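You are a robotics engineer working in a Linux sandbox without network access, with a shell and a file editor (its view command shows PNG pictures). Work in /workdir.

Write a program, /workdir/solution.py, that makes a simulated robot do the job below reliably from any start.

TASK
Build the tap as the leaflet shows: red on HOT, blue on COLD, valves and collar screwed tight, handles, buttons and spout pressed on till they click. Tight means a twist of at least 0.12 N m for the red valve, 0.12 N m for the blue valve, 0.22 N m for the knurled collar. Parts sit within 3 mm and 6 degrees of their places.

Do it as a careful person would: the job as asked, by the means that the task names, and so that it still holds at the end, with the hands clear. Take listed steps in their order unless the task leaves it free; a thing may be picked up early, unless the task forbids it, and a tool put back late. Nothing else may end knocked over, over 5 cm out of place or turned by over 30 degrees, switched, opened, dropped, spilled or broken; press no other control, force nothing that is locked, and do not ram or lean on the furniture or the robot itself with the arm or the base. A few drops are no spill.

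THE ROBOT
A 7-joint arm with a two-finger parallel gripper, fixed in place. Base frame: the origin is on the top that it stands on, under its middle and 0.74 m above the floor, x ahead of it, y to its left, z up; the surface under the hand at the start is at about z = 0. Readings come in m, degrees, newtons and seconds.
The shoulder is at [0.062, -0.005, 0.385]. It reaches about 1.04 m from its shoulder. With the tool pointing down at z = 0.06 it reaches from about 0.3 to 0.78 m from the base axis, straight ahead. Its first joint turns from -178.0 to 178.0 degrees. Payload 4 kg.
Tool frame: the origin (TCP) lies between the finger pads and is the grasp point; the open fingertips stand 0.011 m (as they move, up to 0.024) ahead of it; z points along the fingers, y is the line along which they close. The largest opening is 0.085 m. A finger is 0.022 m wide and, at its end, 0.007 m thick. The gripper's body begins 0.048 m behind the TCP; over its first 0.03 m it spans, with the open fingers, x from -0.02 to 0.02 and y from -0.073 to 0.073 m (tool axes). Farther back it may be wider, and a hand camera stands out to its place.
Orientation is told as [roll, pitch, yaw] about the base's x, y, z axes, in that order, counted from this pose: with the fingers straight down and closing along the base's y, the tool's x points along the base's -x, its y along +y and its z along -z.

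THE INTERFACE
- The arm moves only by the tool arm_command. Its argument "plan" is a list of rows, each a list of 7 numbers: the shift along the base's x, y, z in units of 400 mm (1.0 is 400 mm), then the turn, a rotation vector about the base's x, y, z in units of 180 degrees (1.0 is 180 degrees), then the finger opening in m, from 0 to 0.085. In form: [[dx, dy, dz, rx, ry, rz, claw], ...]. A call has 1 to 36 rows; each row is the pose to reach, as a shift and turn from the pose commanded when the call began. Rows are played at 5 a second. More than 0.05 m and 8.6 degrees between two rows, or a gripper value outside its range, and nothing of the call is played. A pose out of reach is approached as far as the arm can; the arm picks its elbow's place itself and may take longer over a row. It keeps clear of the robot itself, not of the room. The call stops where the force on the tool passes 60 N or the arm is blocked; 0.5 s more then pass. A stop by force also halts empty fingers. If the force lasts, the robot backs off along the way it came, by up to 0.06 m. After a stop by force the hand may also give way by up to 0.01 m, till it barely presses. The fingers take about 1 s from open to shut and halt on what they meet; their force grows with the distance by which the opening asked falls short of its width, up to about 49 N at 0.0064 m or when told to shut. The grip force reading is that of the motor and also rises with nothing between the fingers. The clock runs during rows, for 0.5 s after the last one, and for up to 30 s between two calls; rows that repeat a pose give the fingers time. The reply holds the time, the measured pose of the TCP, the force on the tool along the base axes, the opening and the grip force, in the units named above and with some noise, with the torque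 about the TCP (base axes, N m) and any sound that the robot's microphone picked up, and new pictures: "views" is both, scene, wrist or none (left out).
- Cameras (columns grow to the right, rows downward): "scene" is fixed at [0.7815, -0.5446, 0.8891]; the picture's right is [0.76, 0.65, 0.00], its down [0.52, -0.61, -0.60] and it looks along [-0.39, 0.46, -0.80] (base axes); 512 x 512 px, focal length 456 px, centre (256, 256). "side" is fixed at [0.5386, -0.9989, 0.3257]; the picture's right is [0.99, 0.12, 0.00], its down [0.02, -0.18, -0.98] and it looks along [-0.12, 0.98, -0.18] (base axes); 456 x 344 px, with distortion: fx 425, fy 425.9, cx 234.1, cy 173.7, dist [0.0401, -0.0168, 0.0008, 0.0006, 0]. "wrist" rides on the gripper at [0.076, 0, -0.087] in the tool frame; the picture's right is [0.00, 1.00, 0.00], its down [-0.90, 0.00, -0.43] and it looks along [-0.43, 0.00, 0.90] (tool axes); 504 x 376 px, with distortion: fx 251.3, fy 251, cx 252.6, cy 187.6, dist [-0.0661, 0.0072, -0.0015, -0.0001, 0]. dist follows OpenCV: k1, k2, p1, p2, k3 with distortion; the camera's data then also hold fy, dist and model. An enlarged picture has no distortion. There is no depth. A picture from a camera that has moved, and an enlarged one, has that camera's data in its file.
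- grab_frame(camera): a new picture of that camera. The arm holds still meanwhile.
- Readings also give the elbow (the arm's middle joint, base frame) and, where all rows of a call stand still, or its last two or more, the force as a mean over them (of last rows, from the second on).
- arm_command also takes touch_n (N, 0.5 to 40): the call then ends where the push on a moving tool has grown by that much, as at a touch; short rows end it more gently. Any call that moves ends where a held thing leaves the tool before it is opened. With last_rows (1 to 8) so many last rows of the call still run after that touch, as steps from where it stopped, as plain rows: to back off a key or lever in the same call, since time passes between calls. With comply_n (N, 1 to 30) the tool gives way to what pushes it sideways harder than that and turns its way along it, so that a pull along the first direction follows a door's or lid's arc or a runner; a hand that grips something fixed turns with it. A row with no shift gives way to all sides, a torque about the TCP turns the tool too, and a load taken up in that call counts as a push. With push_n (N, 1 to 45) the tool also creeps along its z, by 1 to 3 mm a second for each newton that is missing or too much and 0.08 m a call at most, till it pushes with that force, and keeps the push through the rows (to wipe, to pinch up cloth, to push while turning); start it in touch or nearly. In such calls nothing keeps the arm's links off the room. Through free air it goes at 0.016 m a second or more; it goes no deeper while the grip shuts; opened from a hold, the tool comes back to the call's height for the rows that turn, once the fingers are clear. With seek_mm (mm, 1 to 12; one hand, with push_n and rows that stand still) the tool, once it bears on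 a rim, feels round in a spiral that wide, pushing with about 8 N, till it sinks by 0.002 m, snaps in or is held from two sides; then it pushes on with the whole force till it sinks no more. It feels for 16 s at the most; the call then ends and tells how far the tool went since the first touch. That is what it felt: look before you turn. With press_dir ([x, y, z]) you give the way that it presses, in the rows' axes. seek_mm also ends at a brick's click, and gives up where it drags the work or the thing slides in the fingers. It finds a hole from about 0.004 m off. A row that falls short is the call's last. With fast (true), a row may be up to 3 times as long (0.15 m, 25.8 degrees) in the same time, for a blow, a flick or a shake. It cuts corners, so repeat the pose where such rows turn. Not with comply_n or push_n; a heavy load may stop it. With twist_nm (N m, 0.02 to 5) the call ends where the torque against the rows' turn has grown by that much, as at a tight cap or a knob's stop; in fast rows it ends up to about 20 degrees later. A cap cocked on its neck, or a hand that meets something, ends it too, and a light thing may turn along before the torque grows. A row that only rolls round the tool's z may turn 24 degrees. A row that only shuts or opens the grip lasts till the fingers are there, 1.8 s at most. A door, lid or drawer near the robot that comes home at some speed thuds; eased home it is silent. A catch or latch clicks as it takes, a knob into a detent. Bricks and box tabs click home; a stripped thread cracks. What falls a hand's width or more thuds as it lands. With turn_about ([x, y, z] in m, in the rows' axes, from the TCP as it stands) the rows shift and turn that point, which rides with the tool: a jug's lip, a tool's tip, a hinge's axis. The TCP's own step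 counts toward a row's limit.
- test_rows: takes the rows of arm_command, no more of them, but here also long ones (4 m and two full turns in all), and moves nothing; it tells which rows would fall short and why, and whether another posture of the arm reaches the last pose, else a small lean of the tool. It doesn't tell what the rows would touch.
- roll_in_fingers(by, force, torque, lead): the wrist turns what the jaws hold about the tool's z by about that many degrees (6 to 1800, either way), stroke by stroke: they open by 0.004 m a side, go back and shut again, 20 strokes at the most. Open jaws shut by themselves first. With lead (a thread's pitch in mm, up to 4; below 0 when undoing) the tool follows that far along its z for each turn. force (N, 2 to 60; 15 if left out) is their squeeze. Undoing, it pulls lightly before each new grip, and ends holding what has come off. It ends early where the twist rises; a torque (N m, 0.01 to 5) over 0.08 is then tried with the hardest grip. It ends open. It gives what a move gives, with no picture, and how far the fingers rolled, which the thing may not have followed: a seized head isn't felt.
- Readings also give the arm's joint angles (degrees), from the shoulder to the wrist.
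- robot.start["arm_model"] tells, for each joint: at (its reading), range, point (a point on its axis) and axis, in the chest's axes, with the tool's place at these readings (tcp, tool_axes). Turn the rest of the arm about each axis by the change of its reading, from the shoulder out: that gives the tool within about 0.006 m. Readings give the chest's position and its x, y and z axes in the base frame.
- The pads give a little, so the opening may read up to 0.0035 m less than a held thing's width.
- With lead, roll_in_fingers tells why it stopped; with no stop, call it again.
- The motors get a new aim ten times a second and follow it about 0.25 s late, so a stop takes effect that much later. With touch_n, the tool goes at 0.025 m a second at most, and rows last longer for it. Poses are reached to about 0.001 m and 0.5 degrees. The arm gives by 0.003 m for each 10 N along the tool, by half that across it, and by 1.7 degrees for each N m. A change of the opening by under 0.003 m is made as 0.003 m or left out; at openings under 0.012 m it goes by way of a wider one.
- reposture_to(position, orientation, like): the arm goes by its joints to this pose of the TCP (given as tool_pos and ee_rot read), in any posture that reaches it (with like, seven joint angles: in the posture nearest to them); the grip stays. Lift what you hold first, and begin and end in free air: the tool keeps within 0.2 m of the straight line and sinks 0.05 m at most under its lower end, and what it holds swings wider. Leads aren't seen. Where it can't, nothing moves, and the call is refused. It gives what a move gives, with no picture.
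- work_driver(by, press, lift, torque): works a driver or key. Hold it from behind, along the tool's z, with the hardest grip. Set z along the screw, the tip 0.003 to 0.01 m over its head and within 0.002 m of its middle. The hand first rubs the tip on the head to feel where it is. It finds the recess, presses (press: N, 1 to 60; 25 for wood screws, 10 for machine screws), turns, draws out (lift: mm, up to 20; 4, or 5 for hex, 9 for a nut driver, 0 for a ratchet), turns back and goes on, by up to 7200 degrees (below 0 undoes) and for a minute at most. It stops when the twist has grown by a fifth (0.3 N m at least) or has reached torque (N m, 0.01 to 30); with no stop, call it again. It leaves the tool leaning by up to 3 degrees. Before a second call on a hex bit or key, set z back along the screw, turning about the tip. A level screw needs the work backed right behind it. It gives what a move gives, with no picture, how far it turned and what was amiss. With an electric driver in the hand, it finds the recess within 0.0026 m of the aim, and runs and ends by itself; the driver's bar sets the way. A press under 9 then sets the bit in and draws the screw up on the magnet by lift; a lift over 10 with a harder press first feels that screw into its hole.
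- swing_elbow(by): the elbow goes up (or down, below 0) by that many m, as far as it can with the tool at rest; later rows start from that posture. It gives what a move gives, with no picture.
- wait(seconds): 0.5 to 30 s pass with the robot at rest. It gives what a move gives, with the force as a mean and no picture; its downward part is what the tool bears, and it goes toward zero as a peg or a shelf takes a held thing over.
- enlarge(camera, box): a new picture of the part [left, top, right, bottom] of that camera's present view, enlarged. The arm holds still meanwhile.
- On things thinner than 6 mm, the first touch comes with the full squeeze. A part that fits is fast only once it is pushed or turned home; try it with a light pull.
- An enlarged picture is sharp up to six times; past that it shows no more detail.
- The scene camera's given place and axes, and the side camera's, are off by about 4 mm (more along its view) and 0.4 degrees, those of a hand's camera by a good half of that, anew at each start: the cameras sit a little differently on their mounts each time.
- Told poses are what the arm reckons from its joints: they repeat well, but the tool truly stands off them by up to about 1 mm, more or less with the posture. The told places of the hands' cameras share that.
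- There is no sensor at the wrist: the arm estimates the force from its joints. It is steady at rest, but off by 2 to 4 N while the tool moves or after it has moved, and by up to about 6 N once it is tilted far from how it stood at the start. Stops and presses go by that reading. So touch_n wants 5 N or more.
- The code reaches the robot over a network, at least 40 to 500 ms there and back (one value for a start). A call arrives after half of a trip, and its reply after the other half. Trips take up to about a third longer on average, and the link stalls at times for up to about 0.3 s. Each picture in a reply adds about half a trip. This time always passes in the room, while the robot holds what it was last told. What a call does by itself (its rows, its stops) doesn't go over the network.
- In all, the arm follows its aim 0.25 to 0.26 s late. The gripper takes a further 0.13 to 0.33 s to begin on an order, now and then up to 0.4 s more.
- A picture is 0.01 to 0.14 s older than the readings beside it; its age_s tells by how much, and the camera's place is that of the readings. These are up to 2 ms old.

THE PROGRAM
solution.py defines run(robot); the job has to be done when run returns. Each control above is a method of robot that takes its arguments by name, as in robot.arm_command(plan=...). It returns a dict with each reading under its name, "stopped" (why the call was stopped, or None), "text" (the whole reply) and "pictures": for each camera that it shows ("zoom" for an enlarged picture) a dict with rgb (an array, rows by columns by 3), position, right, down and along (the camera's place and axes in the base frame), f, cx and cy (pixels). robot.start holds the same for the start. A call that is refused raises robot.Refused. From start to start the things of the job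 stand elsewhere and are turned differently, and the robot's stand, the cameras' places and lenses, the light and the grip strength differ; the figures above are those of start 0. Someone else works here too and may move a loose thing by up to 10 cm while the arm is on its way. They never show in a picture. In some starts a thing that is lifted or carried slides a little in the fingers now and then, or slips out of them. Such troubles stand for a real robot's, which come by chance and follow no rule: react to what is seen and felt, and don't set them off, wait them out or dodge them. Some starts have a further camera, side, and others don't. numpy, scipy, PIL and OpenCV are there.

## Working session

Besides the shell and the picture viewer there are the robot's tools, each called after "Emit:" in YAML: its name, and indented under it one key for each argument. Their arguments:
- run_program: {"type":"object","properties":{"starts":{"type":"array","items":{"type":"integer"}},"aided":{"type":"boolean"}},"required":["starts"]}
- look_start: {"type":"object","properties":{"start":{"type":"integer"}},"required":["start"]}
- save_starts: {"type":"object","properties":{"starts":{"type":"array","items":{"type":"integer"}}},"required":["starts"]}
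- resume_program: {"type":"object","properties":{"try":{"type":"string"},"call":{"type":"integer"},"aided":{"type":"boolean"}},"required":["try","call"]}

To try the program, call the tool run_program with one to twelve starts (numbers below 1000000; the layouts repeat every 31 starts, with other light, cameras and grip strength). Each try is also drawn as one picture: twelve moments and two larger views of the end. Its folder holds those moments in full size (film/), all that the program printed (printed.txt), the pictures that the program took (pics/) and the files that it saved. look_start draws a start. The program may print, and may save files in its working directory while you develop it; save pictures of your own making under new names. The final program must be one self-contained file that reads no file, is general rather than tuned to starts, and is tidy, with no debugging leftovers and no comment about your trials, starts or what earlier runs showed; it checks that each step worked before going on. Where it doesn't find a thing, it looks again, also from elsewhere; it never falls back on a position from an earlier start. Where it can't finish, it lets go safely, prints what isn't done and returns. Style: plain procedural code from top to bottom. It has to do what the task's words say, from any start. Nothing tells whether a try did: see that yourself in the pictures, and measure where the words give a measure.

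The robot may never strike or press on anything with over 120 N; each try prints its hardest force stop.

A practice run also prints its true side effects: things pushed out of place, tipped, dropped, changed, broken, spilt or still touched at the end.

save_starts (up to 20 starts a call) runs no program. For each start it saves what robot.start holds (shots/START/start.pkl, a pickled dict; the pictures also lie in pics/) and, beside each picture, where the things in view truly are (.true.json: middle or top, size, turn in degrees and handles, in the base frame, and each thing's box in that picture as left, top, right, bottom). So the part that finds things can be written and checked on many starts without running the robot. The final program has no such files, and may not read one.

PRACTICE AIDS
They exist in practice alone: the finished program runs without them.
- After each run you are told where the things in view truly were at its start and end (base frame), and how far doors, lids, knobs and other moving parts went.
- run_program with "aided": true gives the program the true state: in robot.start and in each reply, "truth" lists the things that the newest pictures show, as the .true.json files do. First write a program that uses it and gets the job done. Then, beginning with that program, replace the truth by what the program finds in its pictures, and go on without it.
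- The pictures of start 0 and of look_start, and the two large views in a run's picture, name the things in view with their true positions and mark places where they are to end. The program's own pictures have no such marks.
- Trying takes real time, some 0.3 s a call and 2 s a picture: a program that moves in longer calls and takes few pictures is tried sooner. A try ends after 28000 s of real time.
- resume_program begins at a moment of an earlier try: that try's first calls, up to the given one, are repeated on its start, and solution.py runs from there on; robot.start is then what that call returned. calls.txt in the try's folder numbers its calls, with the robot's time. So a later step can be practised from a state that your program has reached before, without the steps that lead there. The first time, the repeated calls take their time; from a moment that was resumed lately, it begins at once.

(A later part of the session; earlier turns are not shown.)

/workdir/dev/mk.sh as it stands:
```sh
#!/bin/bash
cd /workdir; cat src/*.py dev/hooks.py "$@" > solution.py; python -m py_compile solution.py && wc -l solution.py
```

```bash
cd /workdir && cat src/g_job.py src/h_run.py; cat dev/hooks.py dev/res.py dev/stress.py dev/sum.sh
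```

```text
# ---------------------------------------------------------------- handling a part

def with_letter(view, part, pose):
    """A button's pose with x along its letter's right; other parts keep theirs."""
    if part.kind != 'button':
        return pose
    degrees, sureness = letter_turn(view, pose, part.paint)
    return pose @ turn(Z, wrapped(degrees, 360 / len(part.spins))) if sureness > 0.5 else pose


def lose(part, reason):
    part.last_seen, part.pose = now.tool[:3, 3] if now.held else centre_of(part), None
    now.held = None
    raise Mishap(reason)


def close_views(part, pose, border):
    """Close views of a part. The wrist camera sees the spout edge on, so for that the scene camera looks too."""
    cameras = ('wrist', 'scene') if part.kind == 'spout' else ('wrist',)
    return [look(camera, centre_of(part, pose), part.size + border) for camera in cameras]


def look_again(part):
    """Measure a loose part from close by."""
    views = close_views(part, part.pose, 0.04)
    score, pose = examine(views, part, [part.pose], 0.012)
    if score < LIKE_ENOUGH:
        lose(part, 'it is not where it was')
    part.pose = with_letter(views[0], part, pose)


def reach_down(tool):
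    move(tool, step=0.005, touch_n=12)
    if miss(tool) > 3 * MM:
        move(lifted(tool, LIFT))
        raise Mishap('the fingers met something on the way down')


def drag_clear(part):
    """Draw a part that has no room for the fingers away from what stands round it."""
    tool, joints, slide = plan_drag(part) or (None, None, None)
    if tool is None:
        lose(part, 'there is no room to grip it')
    set_fingers(0)
    travel(lifted(tool, LIFT), joints)
    settle(lifted(tool, 0.01))
    move(lifted(tool, -6 * MM), step=2 * MM, touch_n=6)
    move(lifted(now.aim, -2.5 * MM))
    move(shift(slide) @ now.aim, step=4 * MM, touch_n=20)
    move(lifted(now.aim, LIFT), step=0.02)
    pin_down(part, centre_of(part) + slide)


def pick_up(part):
    for _ in range(4):
        grip, planned = plan_pick(part), part.pose
        if not grip:
            return drag_clear(part)
        spread_fingers(grip.opening)
        travel(lifted(part.pose @ inverse(grip.hold), LIFT), grip.joints)
        look_again(part)
        if part.kind == 'button':
            grip.hold = grip.hold @ turn(Z, heading((inverse(planned) @ part.pose)[:, 0]))
        tool, others = part.pose @ inverse(grip.hold), obstacles(part)
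        targets = (part.detour, LIFT) if part.detour else seats(part)
        opening = finger_room(tool, now.joints, grip.width, LIFT, carry(part.pose, part.points), others)[1]
        if (opening and miss(lifted(tool, LIFT)) < 0.012
                and choose_put(part, grip.hold, grip.width, *targets, now.joints, others)[1]):
            break
    else:
        raise Mishap('no grip suits it')
    set_fingers(opening)
    settle(lifted(tool, 0.03))
    reach_down(tool)
    set_fingers(0)
    if not -5 * MM < now.width - grip.width < 2.5 * MM:
        set_fingers(opening)
        move(lifted(tool, LIFT))
        raise Mishap('the fingers did not close on it')
    now.held, now.hold, now.held_width, now.tries, now.clicked = part, inverse(now.tool) @ part.pose, now.width, 0, False
    now.hold[1, 3] = grip.hold[1, 3]
    move(lifted(tool, LIFT), step=0.02)


def check_hold(part):
    if now.width < 3 * MM:
        lose(part, 'it slipped out of the fingers')


def measure_hold(part, more_views=()):
    """See how the part truly sits between the fingers. Returns whether it could be made out."""
    def fitted(pose, play):
        play = [3 * MM] * 3 + [3] * 3 if part.kind == 'spout' else play
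        return fit([*views, *more_views], part.mesh, pose, play, 2 * MM, now.tool, other_meshes(part))

    check_hold(part)
    expected = now.tool @ now.hold
    views = close_views(part, expected, 0.02)
    pose, edges = fitted(expected, [2 * MM, 0.3 * MM, MM, 1, 2, 1])
    if edges < 0.6:
        pads = carry(now.tool, (0, 0, fingertip(now.width) - 8 * MM))
        turned_poses = [turn_about(pads, now.tool[:3, 1], degrees) @ expected for degrees in range(-40, 41, 5)]
        slides = grid(1.5 * MM, 0.014)[:, [0, 2, 1]] @ now.tool[:3, :3].T
        slid = search(views, part.rough, turned_poses, part.step / 2, slides)[0][1]
        slid = refined(views, part, slid)[1] if part.kind == 'spout' else slid
        slid, found = fitted(slid, [3 * MM, 0.3 * MM, 3 * MM, 1, 6, 2])
        pose, edges = (slid, found) if found > edges + 0.03 else (pose, edges)
    if edges > 0.35:
        now.hold = inverse(now.tool) @ with_letter(views[0], part, pose)
    return edges > 0.35


def column_in(view, part):
    """The tap's pose, corrected by where this view shows the column that a part goes on."""
    below = [other for other in now.parts if other.done and other.x == part.x]
    stack = joined(column_mesh(part.x / MM, 32), *[placed(other.mesh, inverse(now.tap.pose) @ other.pose) for other in below])
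    pose, edges = fit([view], stack, now.tap.pose, [MM, MM, 0.1 * MM, 0, 0, 0], 1.5 * MM, others=other_meshes(now.tap, *below))
    return pose if edges > 0.3 else now.tap.pose


def let_go(part, opening, rise):
    """Ease off, open the fingers and lift the hand."""
    ease_off()
    part.pose, now.held = now.tool @ now.hold, None
    set_fingers(opening)
    move(shift(rise * way_off(part, now.aim)) @ now.aim, step=0.02)


def put_on_table(part):
    """Put the held part down on a free spot: as planned, else upright, else as it lay."""
    def choices():
        yield part.detour
        for spot in free_spots(part, others):
            if part.kind not in ('valve', 'spout'):
                yield table_poses(part, now.tool @ now.hold, spot, now.tool[:3, 1], 0)
            yield table_poses(part, part.pose, spot)

    check_hold(part)
    others = obstacles()
    puts = (choose_put(part, now.hold, now.held_width, targets, LIFT, now.joints, others)[1] for targets in choices())
    put = next(filter(None, puts), None)
    if not put:
        raise Mishap('there is no room to put it down')
    travel(lifted(put.target, LIFT) @ inverse(now.hold), put.joints)
    measure_hold(part)
    tool = put.target @ inverse(now.hold)
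    move(lifted(tool, 0.015))
    move(lifted(tool, -4 * MM), step=2 * MM, touch_n=6)
    check_hold(part)
    let_go(part, put.opening, LIFT)
    part.last_seen, part.pose = centre_of(part), None


def press_home(deep_enough=-math.inf):
    """Push harder and harder on what the hand bears on, till it clicks or the hand is that low."""
    for force in (30, 45, 45, None):
        if force:
            push_down(force)
        else:
            move(lifted(now.aim, -3 * MM), step=MM, touch_n=12)
        if now.clicked or now.tool[2, 3] < deep_enough:
            return True
    return False


def line_up(part, put):
    """Hover over the column till the wrist camera shows the part right above it. Returns the tool's pose to go to."""
    travel(lifted(put.target, put.rise) @ inverse(now.hold), put.joints)
    for _ in range(3):
        view = look('wrist', carry(now.tap.pose, (part.x, 0, stack_top(part) - 0.005)), 0.085)
        if not measure_hold(part, [view]):
            raise Mishap('it cannot be made out between the fingers')
        target = column_in(view, part) @ inverse(now.tap.pose) @ put.target
        tool = target @ inverse(now.hold)
        put.opening = finger_room(tool, now.joints, now.held_width, put.rise, carry(target, part.points), obstacles(),
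                                  way_off(part, tool))[1]
        if miss(lifted(tool, put.rise)) > 0.02 or not put.opening:
            break
        if miss(lifted(tool, put.rise)) < 4 * MM:
            return tool
        move(lifted(tool, put.rise))
    raise Mishap('it sits differently in the fingers')


def put_on_tap(part, put):
    """Lower the held part on to its column. A button is only set down, for it must click with one even push."""
    tool = line_up(part, put)
    settle(lifted(tool, put.rise - 0.026))
    move(lifted(tool, 0.5 * MM if part.kind == 'button' else -3 * MM), step=2 * MM, touch_n=10)
    check_hold(part)
    if now.tool[2, 3] - tool[2, 3] > 2.5 * MM:
        push_down(12, seek_mm=4)
    if now.tool[2, 3] - tool[2, 3] > 2.5 * MM:
        move(lifted(tool, put.rise), step=0.02)
        raise Mishap('it does not go on')
    if part.kind == 'spout':
        press_home()
    let_go(part, put.opening, max(put.rise, 0.045))


def deliver(part):
    """Take the held part to the tap or, where this grip will not do, to the table."""
    check_hold(part)
    now.tries += 1
    put = choose_put(part, now.hold, now.held_width, *seats(part), now.joints, obstacles())[1]
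    if put and now.tries <= 3 and not part.detour:
        put_on_tap(part, put)
    else:
        put_on_table(part)
        pin_down(part, part.last_seen)


def stand_over(part, turned_by=0):
    """Bring the open hand upright over a part on the tap."""
    spread_fingers(max(now.opening, 0.05))
    above = carry(now.tap.pose, (part.x, 0, carry(part.pose, part.points)[:, 2].max() + 0.05))
    turns = np.arange(-180, 180, 15)
    go_to_any([hand_pose(above, heading(now.tool[:, 0]) + turned_by + more) for more in turns], abs(turns) / 100)


def inspect(part):
    """Measure how a part sits on its column."""
    views = close_views(part, lifted(part.pose, -0.01), 0.05)
    tap = column_in(views[0], part)
    score, pose = best_first(likeness(views, part, lifted(part.pose, rise), [MM, MM, 2 * MM, 2, 2, 5], 2 * MM)
                             for rise in (0, 3 * MM, -3 * MM))[0]
    if score > LIKE_ENOUGH:
        part.pose = now.tap.pose @ inverse(tap) @ with_letter(views[0], part, pose)
    return score > LIKE_ENOUGH


def sits(part, height):
    """Whether a part stands on its column, rightly turned and no higher than that."""
    if part.pose is None or now.held:
        return False
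    pose = inverse(now.tap.pose @ shift(part.x, 0, 0)) @ part.pose
    twist = abs(wrapped(heading(pose[:, 0]), 360 / len(part.spins))) if part.spins is not ROUND else 0
    return (norm(pose[:2, 3]) < 2.5 * MM and part.home - 6 * MM < pose[2, 3] < height
            and angle_between(pose[:3, 2], Z) < 6 and twist < 4)


def seen_to_sit(part, height):
    """Look at a part on the tap, and in doubt from other sides too."""
    seen = False
    for turned_by in (0, 60, 60):
        stand_over(part, turned_by)
        if inspect(part):
            seen = True
            if sits(part, height):
                return True
    if not seen:
        lose(part, 'it is not on its column')
    return False


def screw_tight(part):
    width, tips, torque = (0.0277, 23 * MM, 0.35) if part.kind == 'valve' else (0.043, 10 * MM, 0.45)
    set_fingers(width + 0.016)
    tool = hand_pose(carry(now.tap.pose, (part.x, 0, 0)), heading(now.aim[:, 0]))
    tool[2, 3] = part.pose[2, 3] + tips + fingertip(width)
    settle(lifted(tool, 0.025))
    reach_down(tool)
    stops = 0
    for _ in range(8):
        command('roll_in_fingers', by=90 if stops else 720, force=30, torque=torque, lead=1.5)
        now.opening = now.width
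        stops = stops + 1 if 'twist' in (now.stop or '') else 0
        if stops == 2:
            break
    part.pose = lifted(part.pose, now.tool[2, 3] - tool[2, 3])
    move(lifted(now.aim, 0.06))
    return stops == 2


def press_on(part):
    """Press on a part with the fingertips. The liner is home without a click."""
    opening = 0.021 if part.kind == 'liner' else 0
    set_fingers(opening)
    top = part.home + part.mesh['faces'][..., 2].max()
    tool = hand_pose(carry(now.tap.pose, (part.x, 0, top + fingertip(opening))), heading(now.aim[:, 0]))
    settle(lifted(tool, part.landing - part.home + 0.005))
    home = press_home(tool[2, 3] + 1.5 * MM if part.kind == 'liner' else -math.inf)
    part.pose = lifted(part.pose, now.tap.pose[2, 3] + part.home + now.tool[2, 3] - tool[2, 3] - part.pose[2, 3])
    move(lifted(now.aim, 0.06))
    return home


def fasten(part):
    """Returns whether the part was felt or heard to be fast."""
    if part.kind in ('valve', 'collar'):
        return screw_tight(part)
    if part.kind in ('handle', 'button', 'liner'):
        return press_on(part)
    return part.kind == 'shroud' or now.clicked


def fetch(part):
    """Pick a part up and put it on the tap, or first on a better spot."""
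    if not now.held:
        pick_up(part)
    if now.held:
        deliver(part)


def install(part):
    """Do one step of the leaflet, trying again after each mishap."""
    mishaps, now.repeats = [], 0
    for _ in range(24):
        if now.repeats > 7:
            break
        try:
            if part.pose is None:
                back_off()
                spread_fingers(0.085)
                find_again(part)
            if not sits(part, part.landing + 3 * MM) or part.kind == 'spout' and not now.clicked:
                fetch(part)
            if part.pose is None or not on_column(part, carry(part.pose, 0.03 * Z)):
                continue
            if not seen_to_sit(part, part.landing + 3 * MM):
                raise Mishap('it does not sit right')
            if not fasten(part) or not seen_to_sit(part, part.home + 2.8 * MM):
                raise Mishap('it is not home')
            spin = heading((inverse(now.tap.pose) @ part.pose)[:, 0])
            part.pose, part.done = now.tap.pose @ shift(part.x, 0, part.home) @ turn(Z, spin), True
            return
        except Mishap as mishap:
            print(f'{part.name}: {mishap}')
            now.repeats = mishaps.count(str(mishap))
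            mishaps.append(str(mishap))


# ---------------------------------------------------------------- the job

def begin(robot):
    now.robot, now.clicked, now.held, now.hold, now.opening = robot, False, None, None, 0.085
    take_readings(robot.start)
    now.aim, now.aim_weight, now.repeats, now.dice = now.tool, 2, 0, np.random.default_rng(0)
    now.cameras = {name: new_camera(name, robot.start['pictures'][name]) for name in ('scene', 'wrist')}
    now.tap, now.leaflet, now.rack, now.holder = new_fixtures()
    now.parts = new_parts()
    now.things = [now.tap, now.leaflet, now.rack, now.holder, *now.parts]


def build():
    for part in now.parts:
        install(part)
        if not part.done:
            break


def withdraw():
    """Set down what is still held and take the hand up and away."""
    if now.held:
        try:
            put_on_table(now.held)
        except Mishap:
            if now.held:
                move(lifted(now.aim, -now.tool[2, 3]), step=0.01, touch_n=6)
                let_go(now.held, now.width + 0.016, LIFT)
    back_off()


def run(robot):
    begin(robot)
    for stage in (get_to_know_the_table, build, withdraw):
        try:
            if stage is not build or now.tap.pose is not None:
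                stage()
        except Mishap as mishap:
            print(mishap)
    missing = [part.name for part in now.parts if not part.done]
    print('Not done: ' + ', '.join(missing) if missing else 'The tap is built.')


# ======== development hooks
import time as _time, pickle as _pickle, os as _os
from PIL import Image as _Image
np.set_printoptions(precision=4, suppress=True, linewidth=200)
_D = SimpleNamespace(t0=_time.time(), c0=_time.process_time(), sim=0.0, n=0, calls=0, save=True)
def log(*a):
    with open('log.txt', 'a') as f:
        _print('[%4d c%-3d r%-4d cpu%-3d]' % (_D.sim, _D.calls, _time.time() - _D.t0, _time.process_time() - _D.c0), *a, file=f)
_print = print
def print(*a):
    log('PRINT', *a); _print(*a, flush=True)
def _p(pose):
    if now.tap.pose is not None: pose = inverse(now.tap.pose) @ pose
    return '(%.1f %.1f %.1f | yaw %.1f tilt %.1f)' % (*(pose[:3, 3] / MM), heading(pose[:, 0]), angle_between(pose[:3, 2], Z))
def _overlay(view, mesh, others, tag):
    im = np.ascontiguousarray(view.rgb).copy()
    pts, n = contour(view, mesh, 4, joined(view.arm, *others))
    if len(pts):
        uv = pixels(view, pts); o, w = edge_offsets(view, uv, n, 1.0)
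        for (u, v), ww in zip(uv, w):
            cv2.circle(im, (int((u - .5) * 16), int((v - .5) * 16)), 8, (0, 255, 0) if ww > 0.4 else (255, 0, 255), -1, cv2.LINE_AA, 4)
    cv2.putText(im, tag, (4, 14), 0, 0.45, (0, 0, 0), 3); cv2.putText(im, tag, (4, 14), 0, 0.45, (255, 255, 0), 1)
    _D.n += 1
    _Image.fromarray(im).save('fit_%03d.jpg' % _D.n, quality=88)
def _wrap(name, after=None, before=None):
    f = globals().get(name)
    if f is None: return
    def g(*a, **k):
        if before: before(*a, **k)
        r = f(*a, **k)
        if after: after(r, *a, **k)
        return r
    globals()[name] = g
def _cmd(_, control, aim=None, **k):
    r = _D.reply; _D.sim = r['time']; _D.calls += 1
    extra = {a: b for a, b in k.items() if a not in ('plan', 'position', 'orientation', 'like')}
    notes = [l for l in r['text'].split('\n') if l.split(':')[0] not in ('time', 'tool_pos', 'ee_rot', 'force', 'ft_torque', 'gripper_width', 'finger_force', 'joint angles', 'elbow', 'chest position', 'chest axes', 'mean force') and not l.startswith('joints allow')]
    log('   .', control[:5], len(k.get('plan', [])), _p(now.tool @ turn(X, 180)), 'w%.1f' % (now.width / MM), 'F', now.force, 'J', np.round(now.joints).astype(int), extra or '', '>> ' + ' | '.join(notes) if notes else '')
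_wrap('command', _cmd)
_wrap('take_readings', None, lambda r: setattr(_D, 'reply', r))
def _look(r, *a, **k):
    _D.calls += 1; r.number = _D.calls
    if r.camera == 'wrist':
        m = inverse(now.cameras['wrist'].mount @ now.cameras['wrist'].fix) @ inverse(now.tool) @ r.pose
        log('      look', np.round(m[:3, 3] / MM, 1), np.round(turn_between(np.eye(4), m), 2))
_wrap('look', _look)
def _fit(r, views, mesh, pose, play, start=0, axes=None, others=(), sway=None):
    if _D.save:
        for v in views: _overlay(v, placed(mesh, r[0]), others, 'c%d e%.2f' % (v.number, r[1]))
    d = inverse(pose) @ r[0]
    log('      fit #%d c%d edges %.2f moved' % (_D.n, views[0].number, r[1]), np.round((carry(r[0], middle_of(mesh)) - carry(pose, middle_of(mesh))) / MM, 1), np.round(turn_between(pose, r[0]), 1))
_wrap('fit', _fit)
_wrap('likeness', lambda r, views, thing, *a, **k: log('    like', views[0].camera, thing.name, '%.2f' % r[0], _p(r[1])))
_wrap('ink_share', lambda r, *a: log('    ink %.3f' % r))
_wrap('letter_turn', lambda r, *a: log('    letter', r))
_wrap('correct_camera', lambda r, views, *a: log('  camera', views[0].camera, now.cameras[views[0].camera].fix[:3, 3] / MM, turn_between(np.eye(4), now.cameras[views[0].camera].fix), 'tap', now.tap.pose[:3, 3], heading(now.tap.pose[:, 0]), now.tap.pose[:3, 2]))
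_wrap('find_in', lambda r, camera, wanted, *a: log('  find_in', camera, 'missing:', [t.name for t in wanted if t.pose is None]))
def _known(*a):
    for t in now.things:
        log('  KNOWN', t.name, None if t.pose is None else (centre_of(t), round(heading(t.pose[:, 0]), 1), _p(t.pose)))
_wrap('get_to_know_the_table', _known)
def _dump(tag):
    _pickle.dump({k: v for k, v in vars(now).items() if k != 'robot'}, open('state_%s_c%d.pkl' % (tag, _D.calls), 'wb'))

_wrap('install', lambda r, part: log('=== end', part.name, part.done), lambda part: (_dump('%02d' % [p.name for p in now.parts].index(part.name)), log('=== install', part.name)))
def _grip(r, part):
    if not r: return log('  plan', part.name, 'NO GRIP')
    t = part.pose @ inverse(r.hold)
    log('  plan', part.name, 'tool', _p(t @ turn(X, 180)), 'camup %.2f' % t[2, 0], 'width', r.width, 'open', r.opening, 'J', np.round(r.joints), 'detour' if part.detour else '')
_wrap('plan_pick', _grip)
_wrap('measure_hold', lambda r, *a: log('  hold', np.round(now.hold[:3, 3] / MM, 1), np.round(now.hold[:3, 2], 3)), lambda *a: log('  hold before', np.round(now.hold[:3, 3] / MM, 1), np.round(now.hold[:3, 2], 3)))
_wrap('inspect', lambda r, part: log('  INSPECT', part.name, _p(part.pose)))
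_wrap('let_go', None, lambda part, *a: log('  LETGO', part.name, _p(now.tool @ now.hold)))
_wrap('fasten', lambda r, part: log('  FASTEN', part.name, r, _p(part.pose)))
def _resume(robot, path):
    now.robot = _Proxy(robot)
    fresh = {t.name: t for t in (*new_fixtures(), *new_parts())}
    vars(now).update(_pickle.load(open(path, 'rb'))); now.repeats = 0; now.dice = np.random.default_rng(0)
    for t in now.things:
        for k, v in vars(fresh[t.name]).items():
            if k not in ('pose', 'done', 'last_seen', 'detour'): setattr(t, k, v)
    take_readings(robot.start) if 'tool_pos' in robot.start else None
    now.aim, now.aim_weight = now.tool, 0
class _Proxy:
    def __init__(s, robot): s.r = robot
    def __getattr__(s, n):
        if n == 'reposture_to':
            def h(**k):
                try: return s.r.reposture_to(**k)
                except s.r.Refused as e:
                    log('   REFUSED', np.round(k['like']), e); raise
            return h
        if n != 'enlarge': return getattr(s.r, n)
        def g(**k):
            r = s.r.enlarge(**k); _D.sim = r.get('time', _D.sim)
            part = getattr(_D, 'part', None)
            if part is not None and now.tap.pose is not None:
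                for t in r.get('truth', []):
                    if part.kind in t['name'] and (part.paint not in (RED, BLUE) or part.name.split()[0] in t['name']) and not (part.kind == 'valve' and 'shroud' in t['name']) and not (part.kind == 'spout' and 'liner' in t['name']):
                        line = 'TRUE %s %s yaw %d tilt %s' % (t['name'], np.round(carry(inverse(now.tap.pose), t['centre']) / MM, 1), round(t['yaw'] - heading(now.tap.pose[:, 0])), t['tilt'])
                        if line != getattr(_D, 'true', ''): log('      ' + line)
                        _D.true = line
            return r
        return g
def _begin(r, robot): now.robot = _Proxy(robot)
_wrap('begin', _begin)
_wrap('install', None, lambda part: setattr(_D, 'part', part))
_wrap('run', lambda r, robot: (_dump('end'), print('real', int(_time.time() - _D.t0))))
def _pin0(part, point):
    _dump('pin'); log('  PIN', part.name, np.round(carry(inverse(now.tap.pose), point) / MM))
def _pin1(r, part, point):
    log('  PINNED', part.name, None if part.pose is None else (np.round(carry(inverse(now.tap.pose), centre_of(part)) / MM, 1), _p(part.pose)), getattr(_D, 'true', ''))
_wrap('pin_down', _pin1, _pin0)
_wrap('find_again', None, lambda part: (_dump('lost'), log('  FIND AGAIN', part.name)))
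_wrap('best_route', lambda r, *a: log('    route', r and len(r[1]), a[-1]))
_wrap('best_match', lambda r, views, thing, poses, step, reach: log('      match', thing.name, '%.2f' % r[0], _p(r[1])) if thing.last_seen is not None and abs(reach - 4 * thing.step) < 1e-9 and step < thing.step else None)
def run(robot):
    import glob
    _resume(robot, glob.glob('/workdir/runs/%s/state_%s_*' % (RUN, TAG))[0]); _D.calls = CALL
    now.held = None
    for stage in (build_rest, withdraw):
        try: stage()
        except Mishap as m: print(m)
def build_rest():
    for part in now.parts:
        if not part.done:
            install(part)
            if not part.done: break

# ======== stress test: let go of each part once, somewhere on its way
import random as _random
_S = SimpleNamespace(rng=None, dropped=set(), left=None)
_command0 = command
def command(control, aim=None, **k):
    if _S.rng is None:
        _S.rng = _random.Random(int(now.cameras['scene'].grey[0] * 1e6) + SEED)
    part = now.held
    if part and part.name not in _S.dropped and part.kind in KINDS and aim is not None and miss(aim) > 5 * MM and now.width > 3 * MM:
        if _S.left is None:
            _S.left = _S.rng.uniform(0.5, 5.5)
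        if _S.left < 1:
            share, _S.left = _S.rng.uniform(0.3, 1), None
            _S.dropped.add(part.name)
            try:
                if control == 'reposture_to':
                    j = now.joints + share * (np.array(k['like']) - now.joints); t = tool_pose(j)
                    o = Rotation.from_matrix(t[:3, :3] * [-1, 1, -1]).as_euler('xyz', degrees=True)
                    _command0(control, t, position=t[:3, 3].tolist(), orientation=o.tolist(), like=j.tolist())
                else:
                    plan = np.array(k['plan']); plan[:, :6] *= share
                    _command0(control, None, **dict(k, plan=plan.tolist()))
            except Mishap:
                pass
            log('  DROP', part.name, _p(now.tool @ now.hold))
            _command0('arm_command', None, plan=[[0, 0, 0, 0, 0, 0, min(now.width + 0.02, 0.085)]] * 3)
            _command0('arm_command', None, plan=[[0, 0, 0, 0, 0, 0, 0]])
            now.stop = 'the held thing left the tool (test)'
            return
        _S.left -= 1
    return _command0(control, aim, **k)
#!/bin/bash
# short view of a run's log
f=$(ls -d /workdir/runs/$1*|head -1)/log.txt
grep -E "=== install|plan |PRINT|INSPECT|FASTEN|LETGO|REFUSED|heard|left the tool|PINNED|FIND AGAIN|DROP" $f | sed -E 's/ r[0-9]+ +cpu[0-9]+ *//; s/ +/ /g' | cut -c1-${2:-170}
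```

```bash
cd /workdir && echo "RUN,TAG,CALL='033_start13','10',400" > /tmp/cfg.py; dev/mk.sh /tmp/cfg.py dev/res.py; ls runs/033_start13/state_10*
```

```text
1934 solution.py
runs/033_start13/state_10_c400.pkl
```

Emit:
resume_program:
  try: "033_start13"
  call: 400
  aided: true

```text
start 13: the program ran to its end; ended at 1139 s after 35 calls; force stops 0; side effects: none; picture: runs/036_start13/film.png
truly, at the start (base frame, m): valve shroud middle [0.627, -0.128, 0.01], turned -35.0 degrees; valve shroud middle [0.582, -0.422, 0.01], turned -42.0 degrees; white spout liner middle [0.581, 0.074, 0.016], turned 176.0 degrees; red valve middle [0.61, -0.213, 0.012], turned 145.0 degrees; red cross handle middle [0.358, 0.002, 0.011], turned -78.0 degrees; red index button middle [0.662, -0.298, 0.008], turned -170.0 degrees; blue valve middle [0.761, -0.249, 0.012], turned -170.0 degrees; blue cross handle middle [0.258, -0.271, 0.011], turned 44.0 degrees; blue index button middle [0.277, -0.116, 0.008], turned 83.0 degrees; knurled collar middle [0.444, -0.147, 0.012], turned -15.0 degrees; swan neck spout middle [0.738, -0.464, 0.081], turned 135.0 degrees
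truly, at the end (base frame, m): valve shroud middle [0.622, -0.354, 0.08], turned -70.0 degrees; valve shroud middle [0.495, -0.227, 0.08], turned -20.0 degrees; red cross handle middle [0.622, -0.354, 0.104], turned -45.0 degrees; red index button middle [0.622, -0.354, 0.118], turned -47.0 degrees; blue cross handle middle [0.495, -0.226, 0.104], turned 45.0 degrees; blue index button middle [0.495, -0.226, 0.118], turned 134.0 degrees; knurled collar middle [0.559, -0.29, 0.083], turned -52.0 degrees; swan neck spout middle [0.594, -0.255, 0.131], turned 135.0 degrees; leaflet middle [0.404, -0.527, 0.133], turned 147.0 degrees
```

```bash
cd /workdir && dev/sum.sh 036 200
```

```text
[ 0 c400] === install spout
[ 0 c400] plan spout tool (-243.0 57.4 99.6 | yaw 60.8 tilt 30.0) camup -0.50 width 0.021 open 0.037000000000000005 J [ -48. 78. 0. 21. -28. 68. -108.] 
[1115 c420] . arm_c 12 (4.7 9.4 148.9 | yaw 61.5 tilt 33.1) w21.3 F [-4. 3. 28.] J [-54 47 -12 102 -55 25 -67] {'push_n': 30, 'press_dir': [0, 0, -1]} >> heard: snap
[1115 c420] LETGO spout (-1.5 -1.3 52.6 | yaw 0.3 tilt 0.8)
[1131 c431] INSPECT spout (-0.6 -0.8 51.8 | yaw -0.6 tilt 0.4)
[1131 c431] FASTEN spout True (-0.6 -0.8 51.8 | yaw -0.6 tilt 0.4)
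[1134 c434] INSPECT spout (-0.6 -0.5 52.1 | yaw -0.6 tilt 0.2)
```

View /workdir/runs/036_start13/film.png

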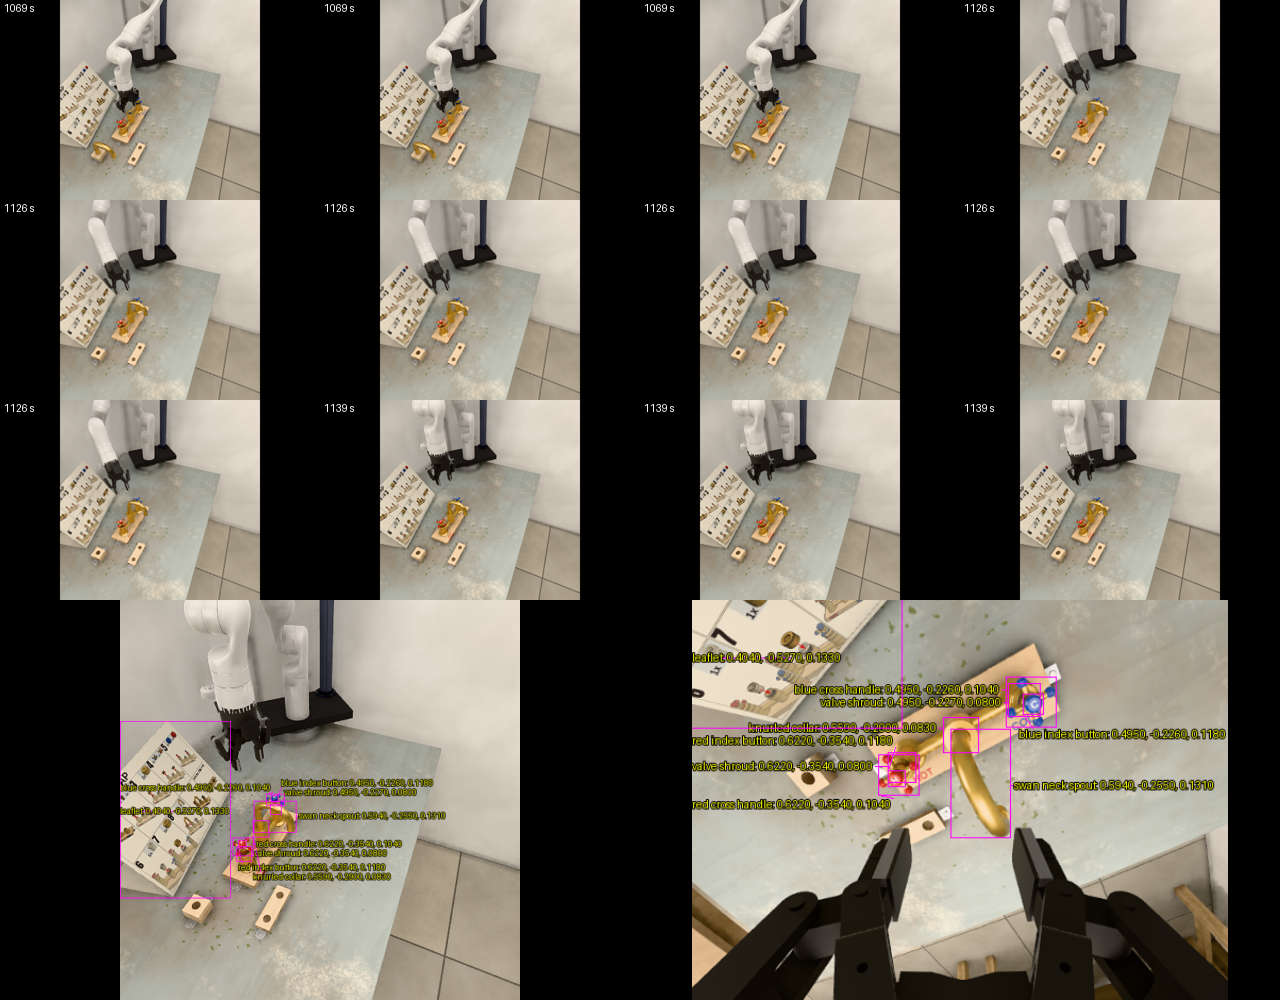

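```bash
cd /workdir && dev/mk.sh && rm -rf old/src_037 && cp -r src old/src_037
```

```text
1921 solution.py
```

Emit:
run_program:
  starts: [10,14,15]
  aided: true

```text
start 10: the program ran to its end; ended at 986 s after 409 calls; force stops 0; side effects: none; picture: runs/037_start10/film.png
truly, at the start (base frame, m): valve shroud middle [0.201, -0.229, 0.01], turned -110.0 degrees; valve shroud middle [0.563, -0.458, 0.01], turned -59.0 degrees; white spout liner middle [0.629, -0.242, 0.016], turned -103.0 degrees; red valve middle [0.774, -0.255, 0.012], turned -94.0 degrees; red cross handle middle [0.71, -0.073, 0.011], turned 41.0 degrees; red index button middle [0.852, -0.136, 0.008], turned -54.0 degrees; blue valve middle [0.695, -0.205, 0.012], turned -121.0 degrees; blue cross handle middle [0.541, -0.087, 0.011], turned -74.0 degrees; blue index button middle [0.337, 0.077, 0.008], turned -81.0 degrees; knurled collar middle [0.402, -0.02, 0.012], turned 98.0 degrees; swan neck spout middle [0.738, -0.465, 0.081], turned 135.0 degrees
truly, at the end (base frame, m): valve shroud middle [0.495, -0.227, 0.08], turned -74.0 degrees; valve shroud middle [0.623, -0.354, 0.08], turned -46.0 degrees; white spout liner middle [0.559, -0.29, 0.076], turned -101.0 degrees; red valve middle [0.622, -0.354, 0.078], turned -30.0 degrees; red cross handle middle [0.622, -0.354, 0.104], turned 45.0 degrees; red index button middle [0.622, -0.354, 0.118], turned -43.0 degrees; blue valve middle [0.495, -0.226, 0.078], turned 30.0 degrees; blue cross handle middle [0.495, -0.226, 0.104], turned -135.0 degrees; blue index button middle [0.495, -0.226, 0.118], turned 136.0 degrees; knurled collar middle [0.559, -0.29, 0.083], turned 50.0 degrees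; swan neck spout middle [0.594, -0.255, 0.131], turned 134.0 degrees; leaflet middle [0.346, -0.461, 0.133], turned 131.0 degrees
The tap is built.
real 812

start 14: the program ran to its end; ended at 927 s after 414 calls; force stops 0; side effects: none; picture: runs/037_start14/film.png
truly, at the start (base frame, m): valve shroud middle [0.491, 0.255, 0.01], turned -89.0 degrees; valve shroud middle [0.765, 0.165, 0.01], turned 166.0 degrees; white spout liner middle [0.388, 0.221, 0.016], turned 1.0 degrees; red valve middle [0.264, 0.1, 0.012], turned -17.0 degrees; red cross handle middle [0.645, 0.333, 0.011], turned -13.0 degrees; red index button middle [0.835, 0.207, 0.008], turned 10.0 degrees; blue valve middle [0.567, 0.115, 0.012], turned -180.0 degrees; blue cross handle middle [0.718, 0.399, 0.011], turned 94.0 degrees; blue index button middle [0.604, 0.508, 0.008], turned 30.0 degrees; knurled collar middle [0.734, 0.264, 0.012], turned -92.0 degrees; swan neck spout middle [0.313, -0.03, 0.081], turned 45.0 degrees
truly, at the end (base frame, m): valve shroud middle [0.552, 0.213, 0.08], turned -78.0 degrees; valve shroud middle [0.424, 0.085, 0.08], turned 91.0 degrees; white spout liner middle [0.488, 0.149, 0.076], turned -14.0 degrees; red valve middle [0.424, 0.085, 0.078], turned -14.0 degrees; red cross handle middle [0.424, 0.085, 0.104], turned -45.0 degrees; red index button middle [0.424, 0.085, 0.118], turned 43.0 degrees; blue valve middle [0.551, 0.212, 0.078], turned -135.0 degrees; blue cross handle middle [0.551, 0.212, 0.104], turned 45.0 degrees; blue index button middle [0.551, 0.212, 0.118], turned 44.0 degrees; knurled collar middle [0.488, 0.149, 0.083], turned -136.0 degrees; swan neck spout middle [0.523, 0.113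, 0.131], turned 45.0 degrees; leaflet middle [0.318, 0.373, 0.133], turned 42.0 degrees
The tap is built.
real 814

start 15: the program ran to its end; ended at 899 s after 381 calls; force stops 0; side effects: none; picture: runs/037_start15/film.png
truly, at the start (base frame, m): valve shroud middle [0.833, 0.337, 0.01], turned -155.0 degrees; valve shroud middle [0.397, 0.044, 0.01], turned -61.0 degrees; white spout liner middle [0.767, 0.193, 0.016], turned -38.0 degrees; red valve middle [0.407, 0.246, 0.013], turned -79.0 degrees; red cross handle middle [0.457, 0.342, 0.011], turned -141.0 degrees; red index button middle [0.67, 0.312, 0.008], turned 53.0 degrees; blue valve middle [0.623, 0.19, 0.012], turned -15.0 degrees; blue cross handle middle [0.55, 0.444, 0.011], turned 162.0 degrees; blue index button middle [0.679, 0.09, 0.008], turned 137.0 degrees; knurled collar middle [0.525, 0.126, 0.012], turned 178.0 degrees; swan neck spout middle [0.313, 0.04, 0.081], turned 45.0 degrees
truly, at the end (base frame, m): valve shroud middle [0.425, 0.156, 0.08], turned 127.0 degrees; valve shroud middle [0.552, 0.284, 0.08], turned -7.0 degrees; white spout liner middle [0.488, 0.219, 0.075], turned -57.0 degrees; red valve middle [0.424, 0.156, 0.078], turned 180.0 degrees; red cross handle middle [0.424, 0.156, 0.104], turned -135.0 degrees; red index button middle [0.424, 0.156, 0.118], turned 45.0 degrees; blue valve middle [0.551, 0.283, 0.078], turned 76.0 degrees; blue cross handle middle [0.551, 0.283, 0.104], turned 135.0 degrees; blue index button middle [0.551, 0.283, 0.118], turned 44.0 degrees; knurled collar middle [0.488, 0.219, 0.083], turned -177.0 degrees; swan neck spout middle [0.523, 0.184, 0.131], turned 44.0 degrees; leaflet middle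 [0.295, 0.464, 0.133], turned 33.0 degrees
The tap is built.
real 746
```

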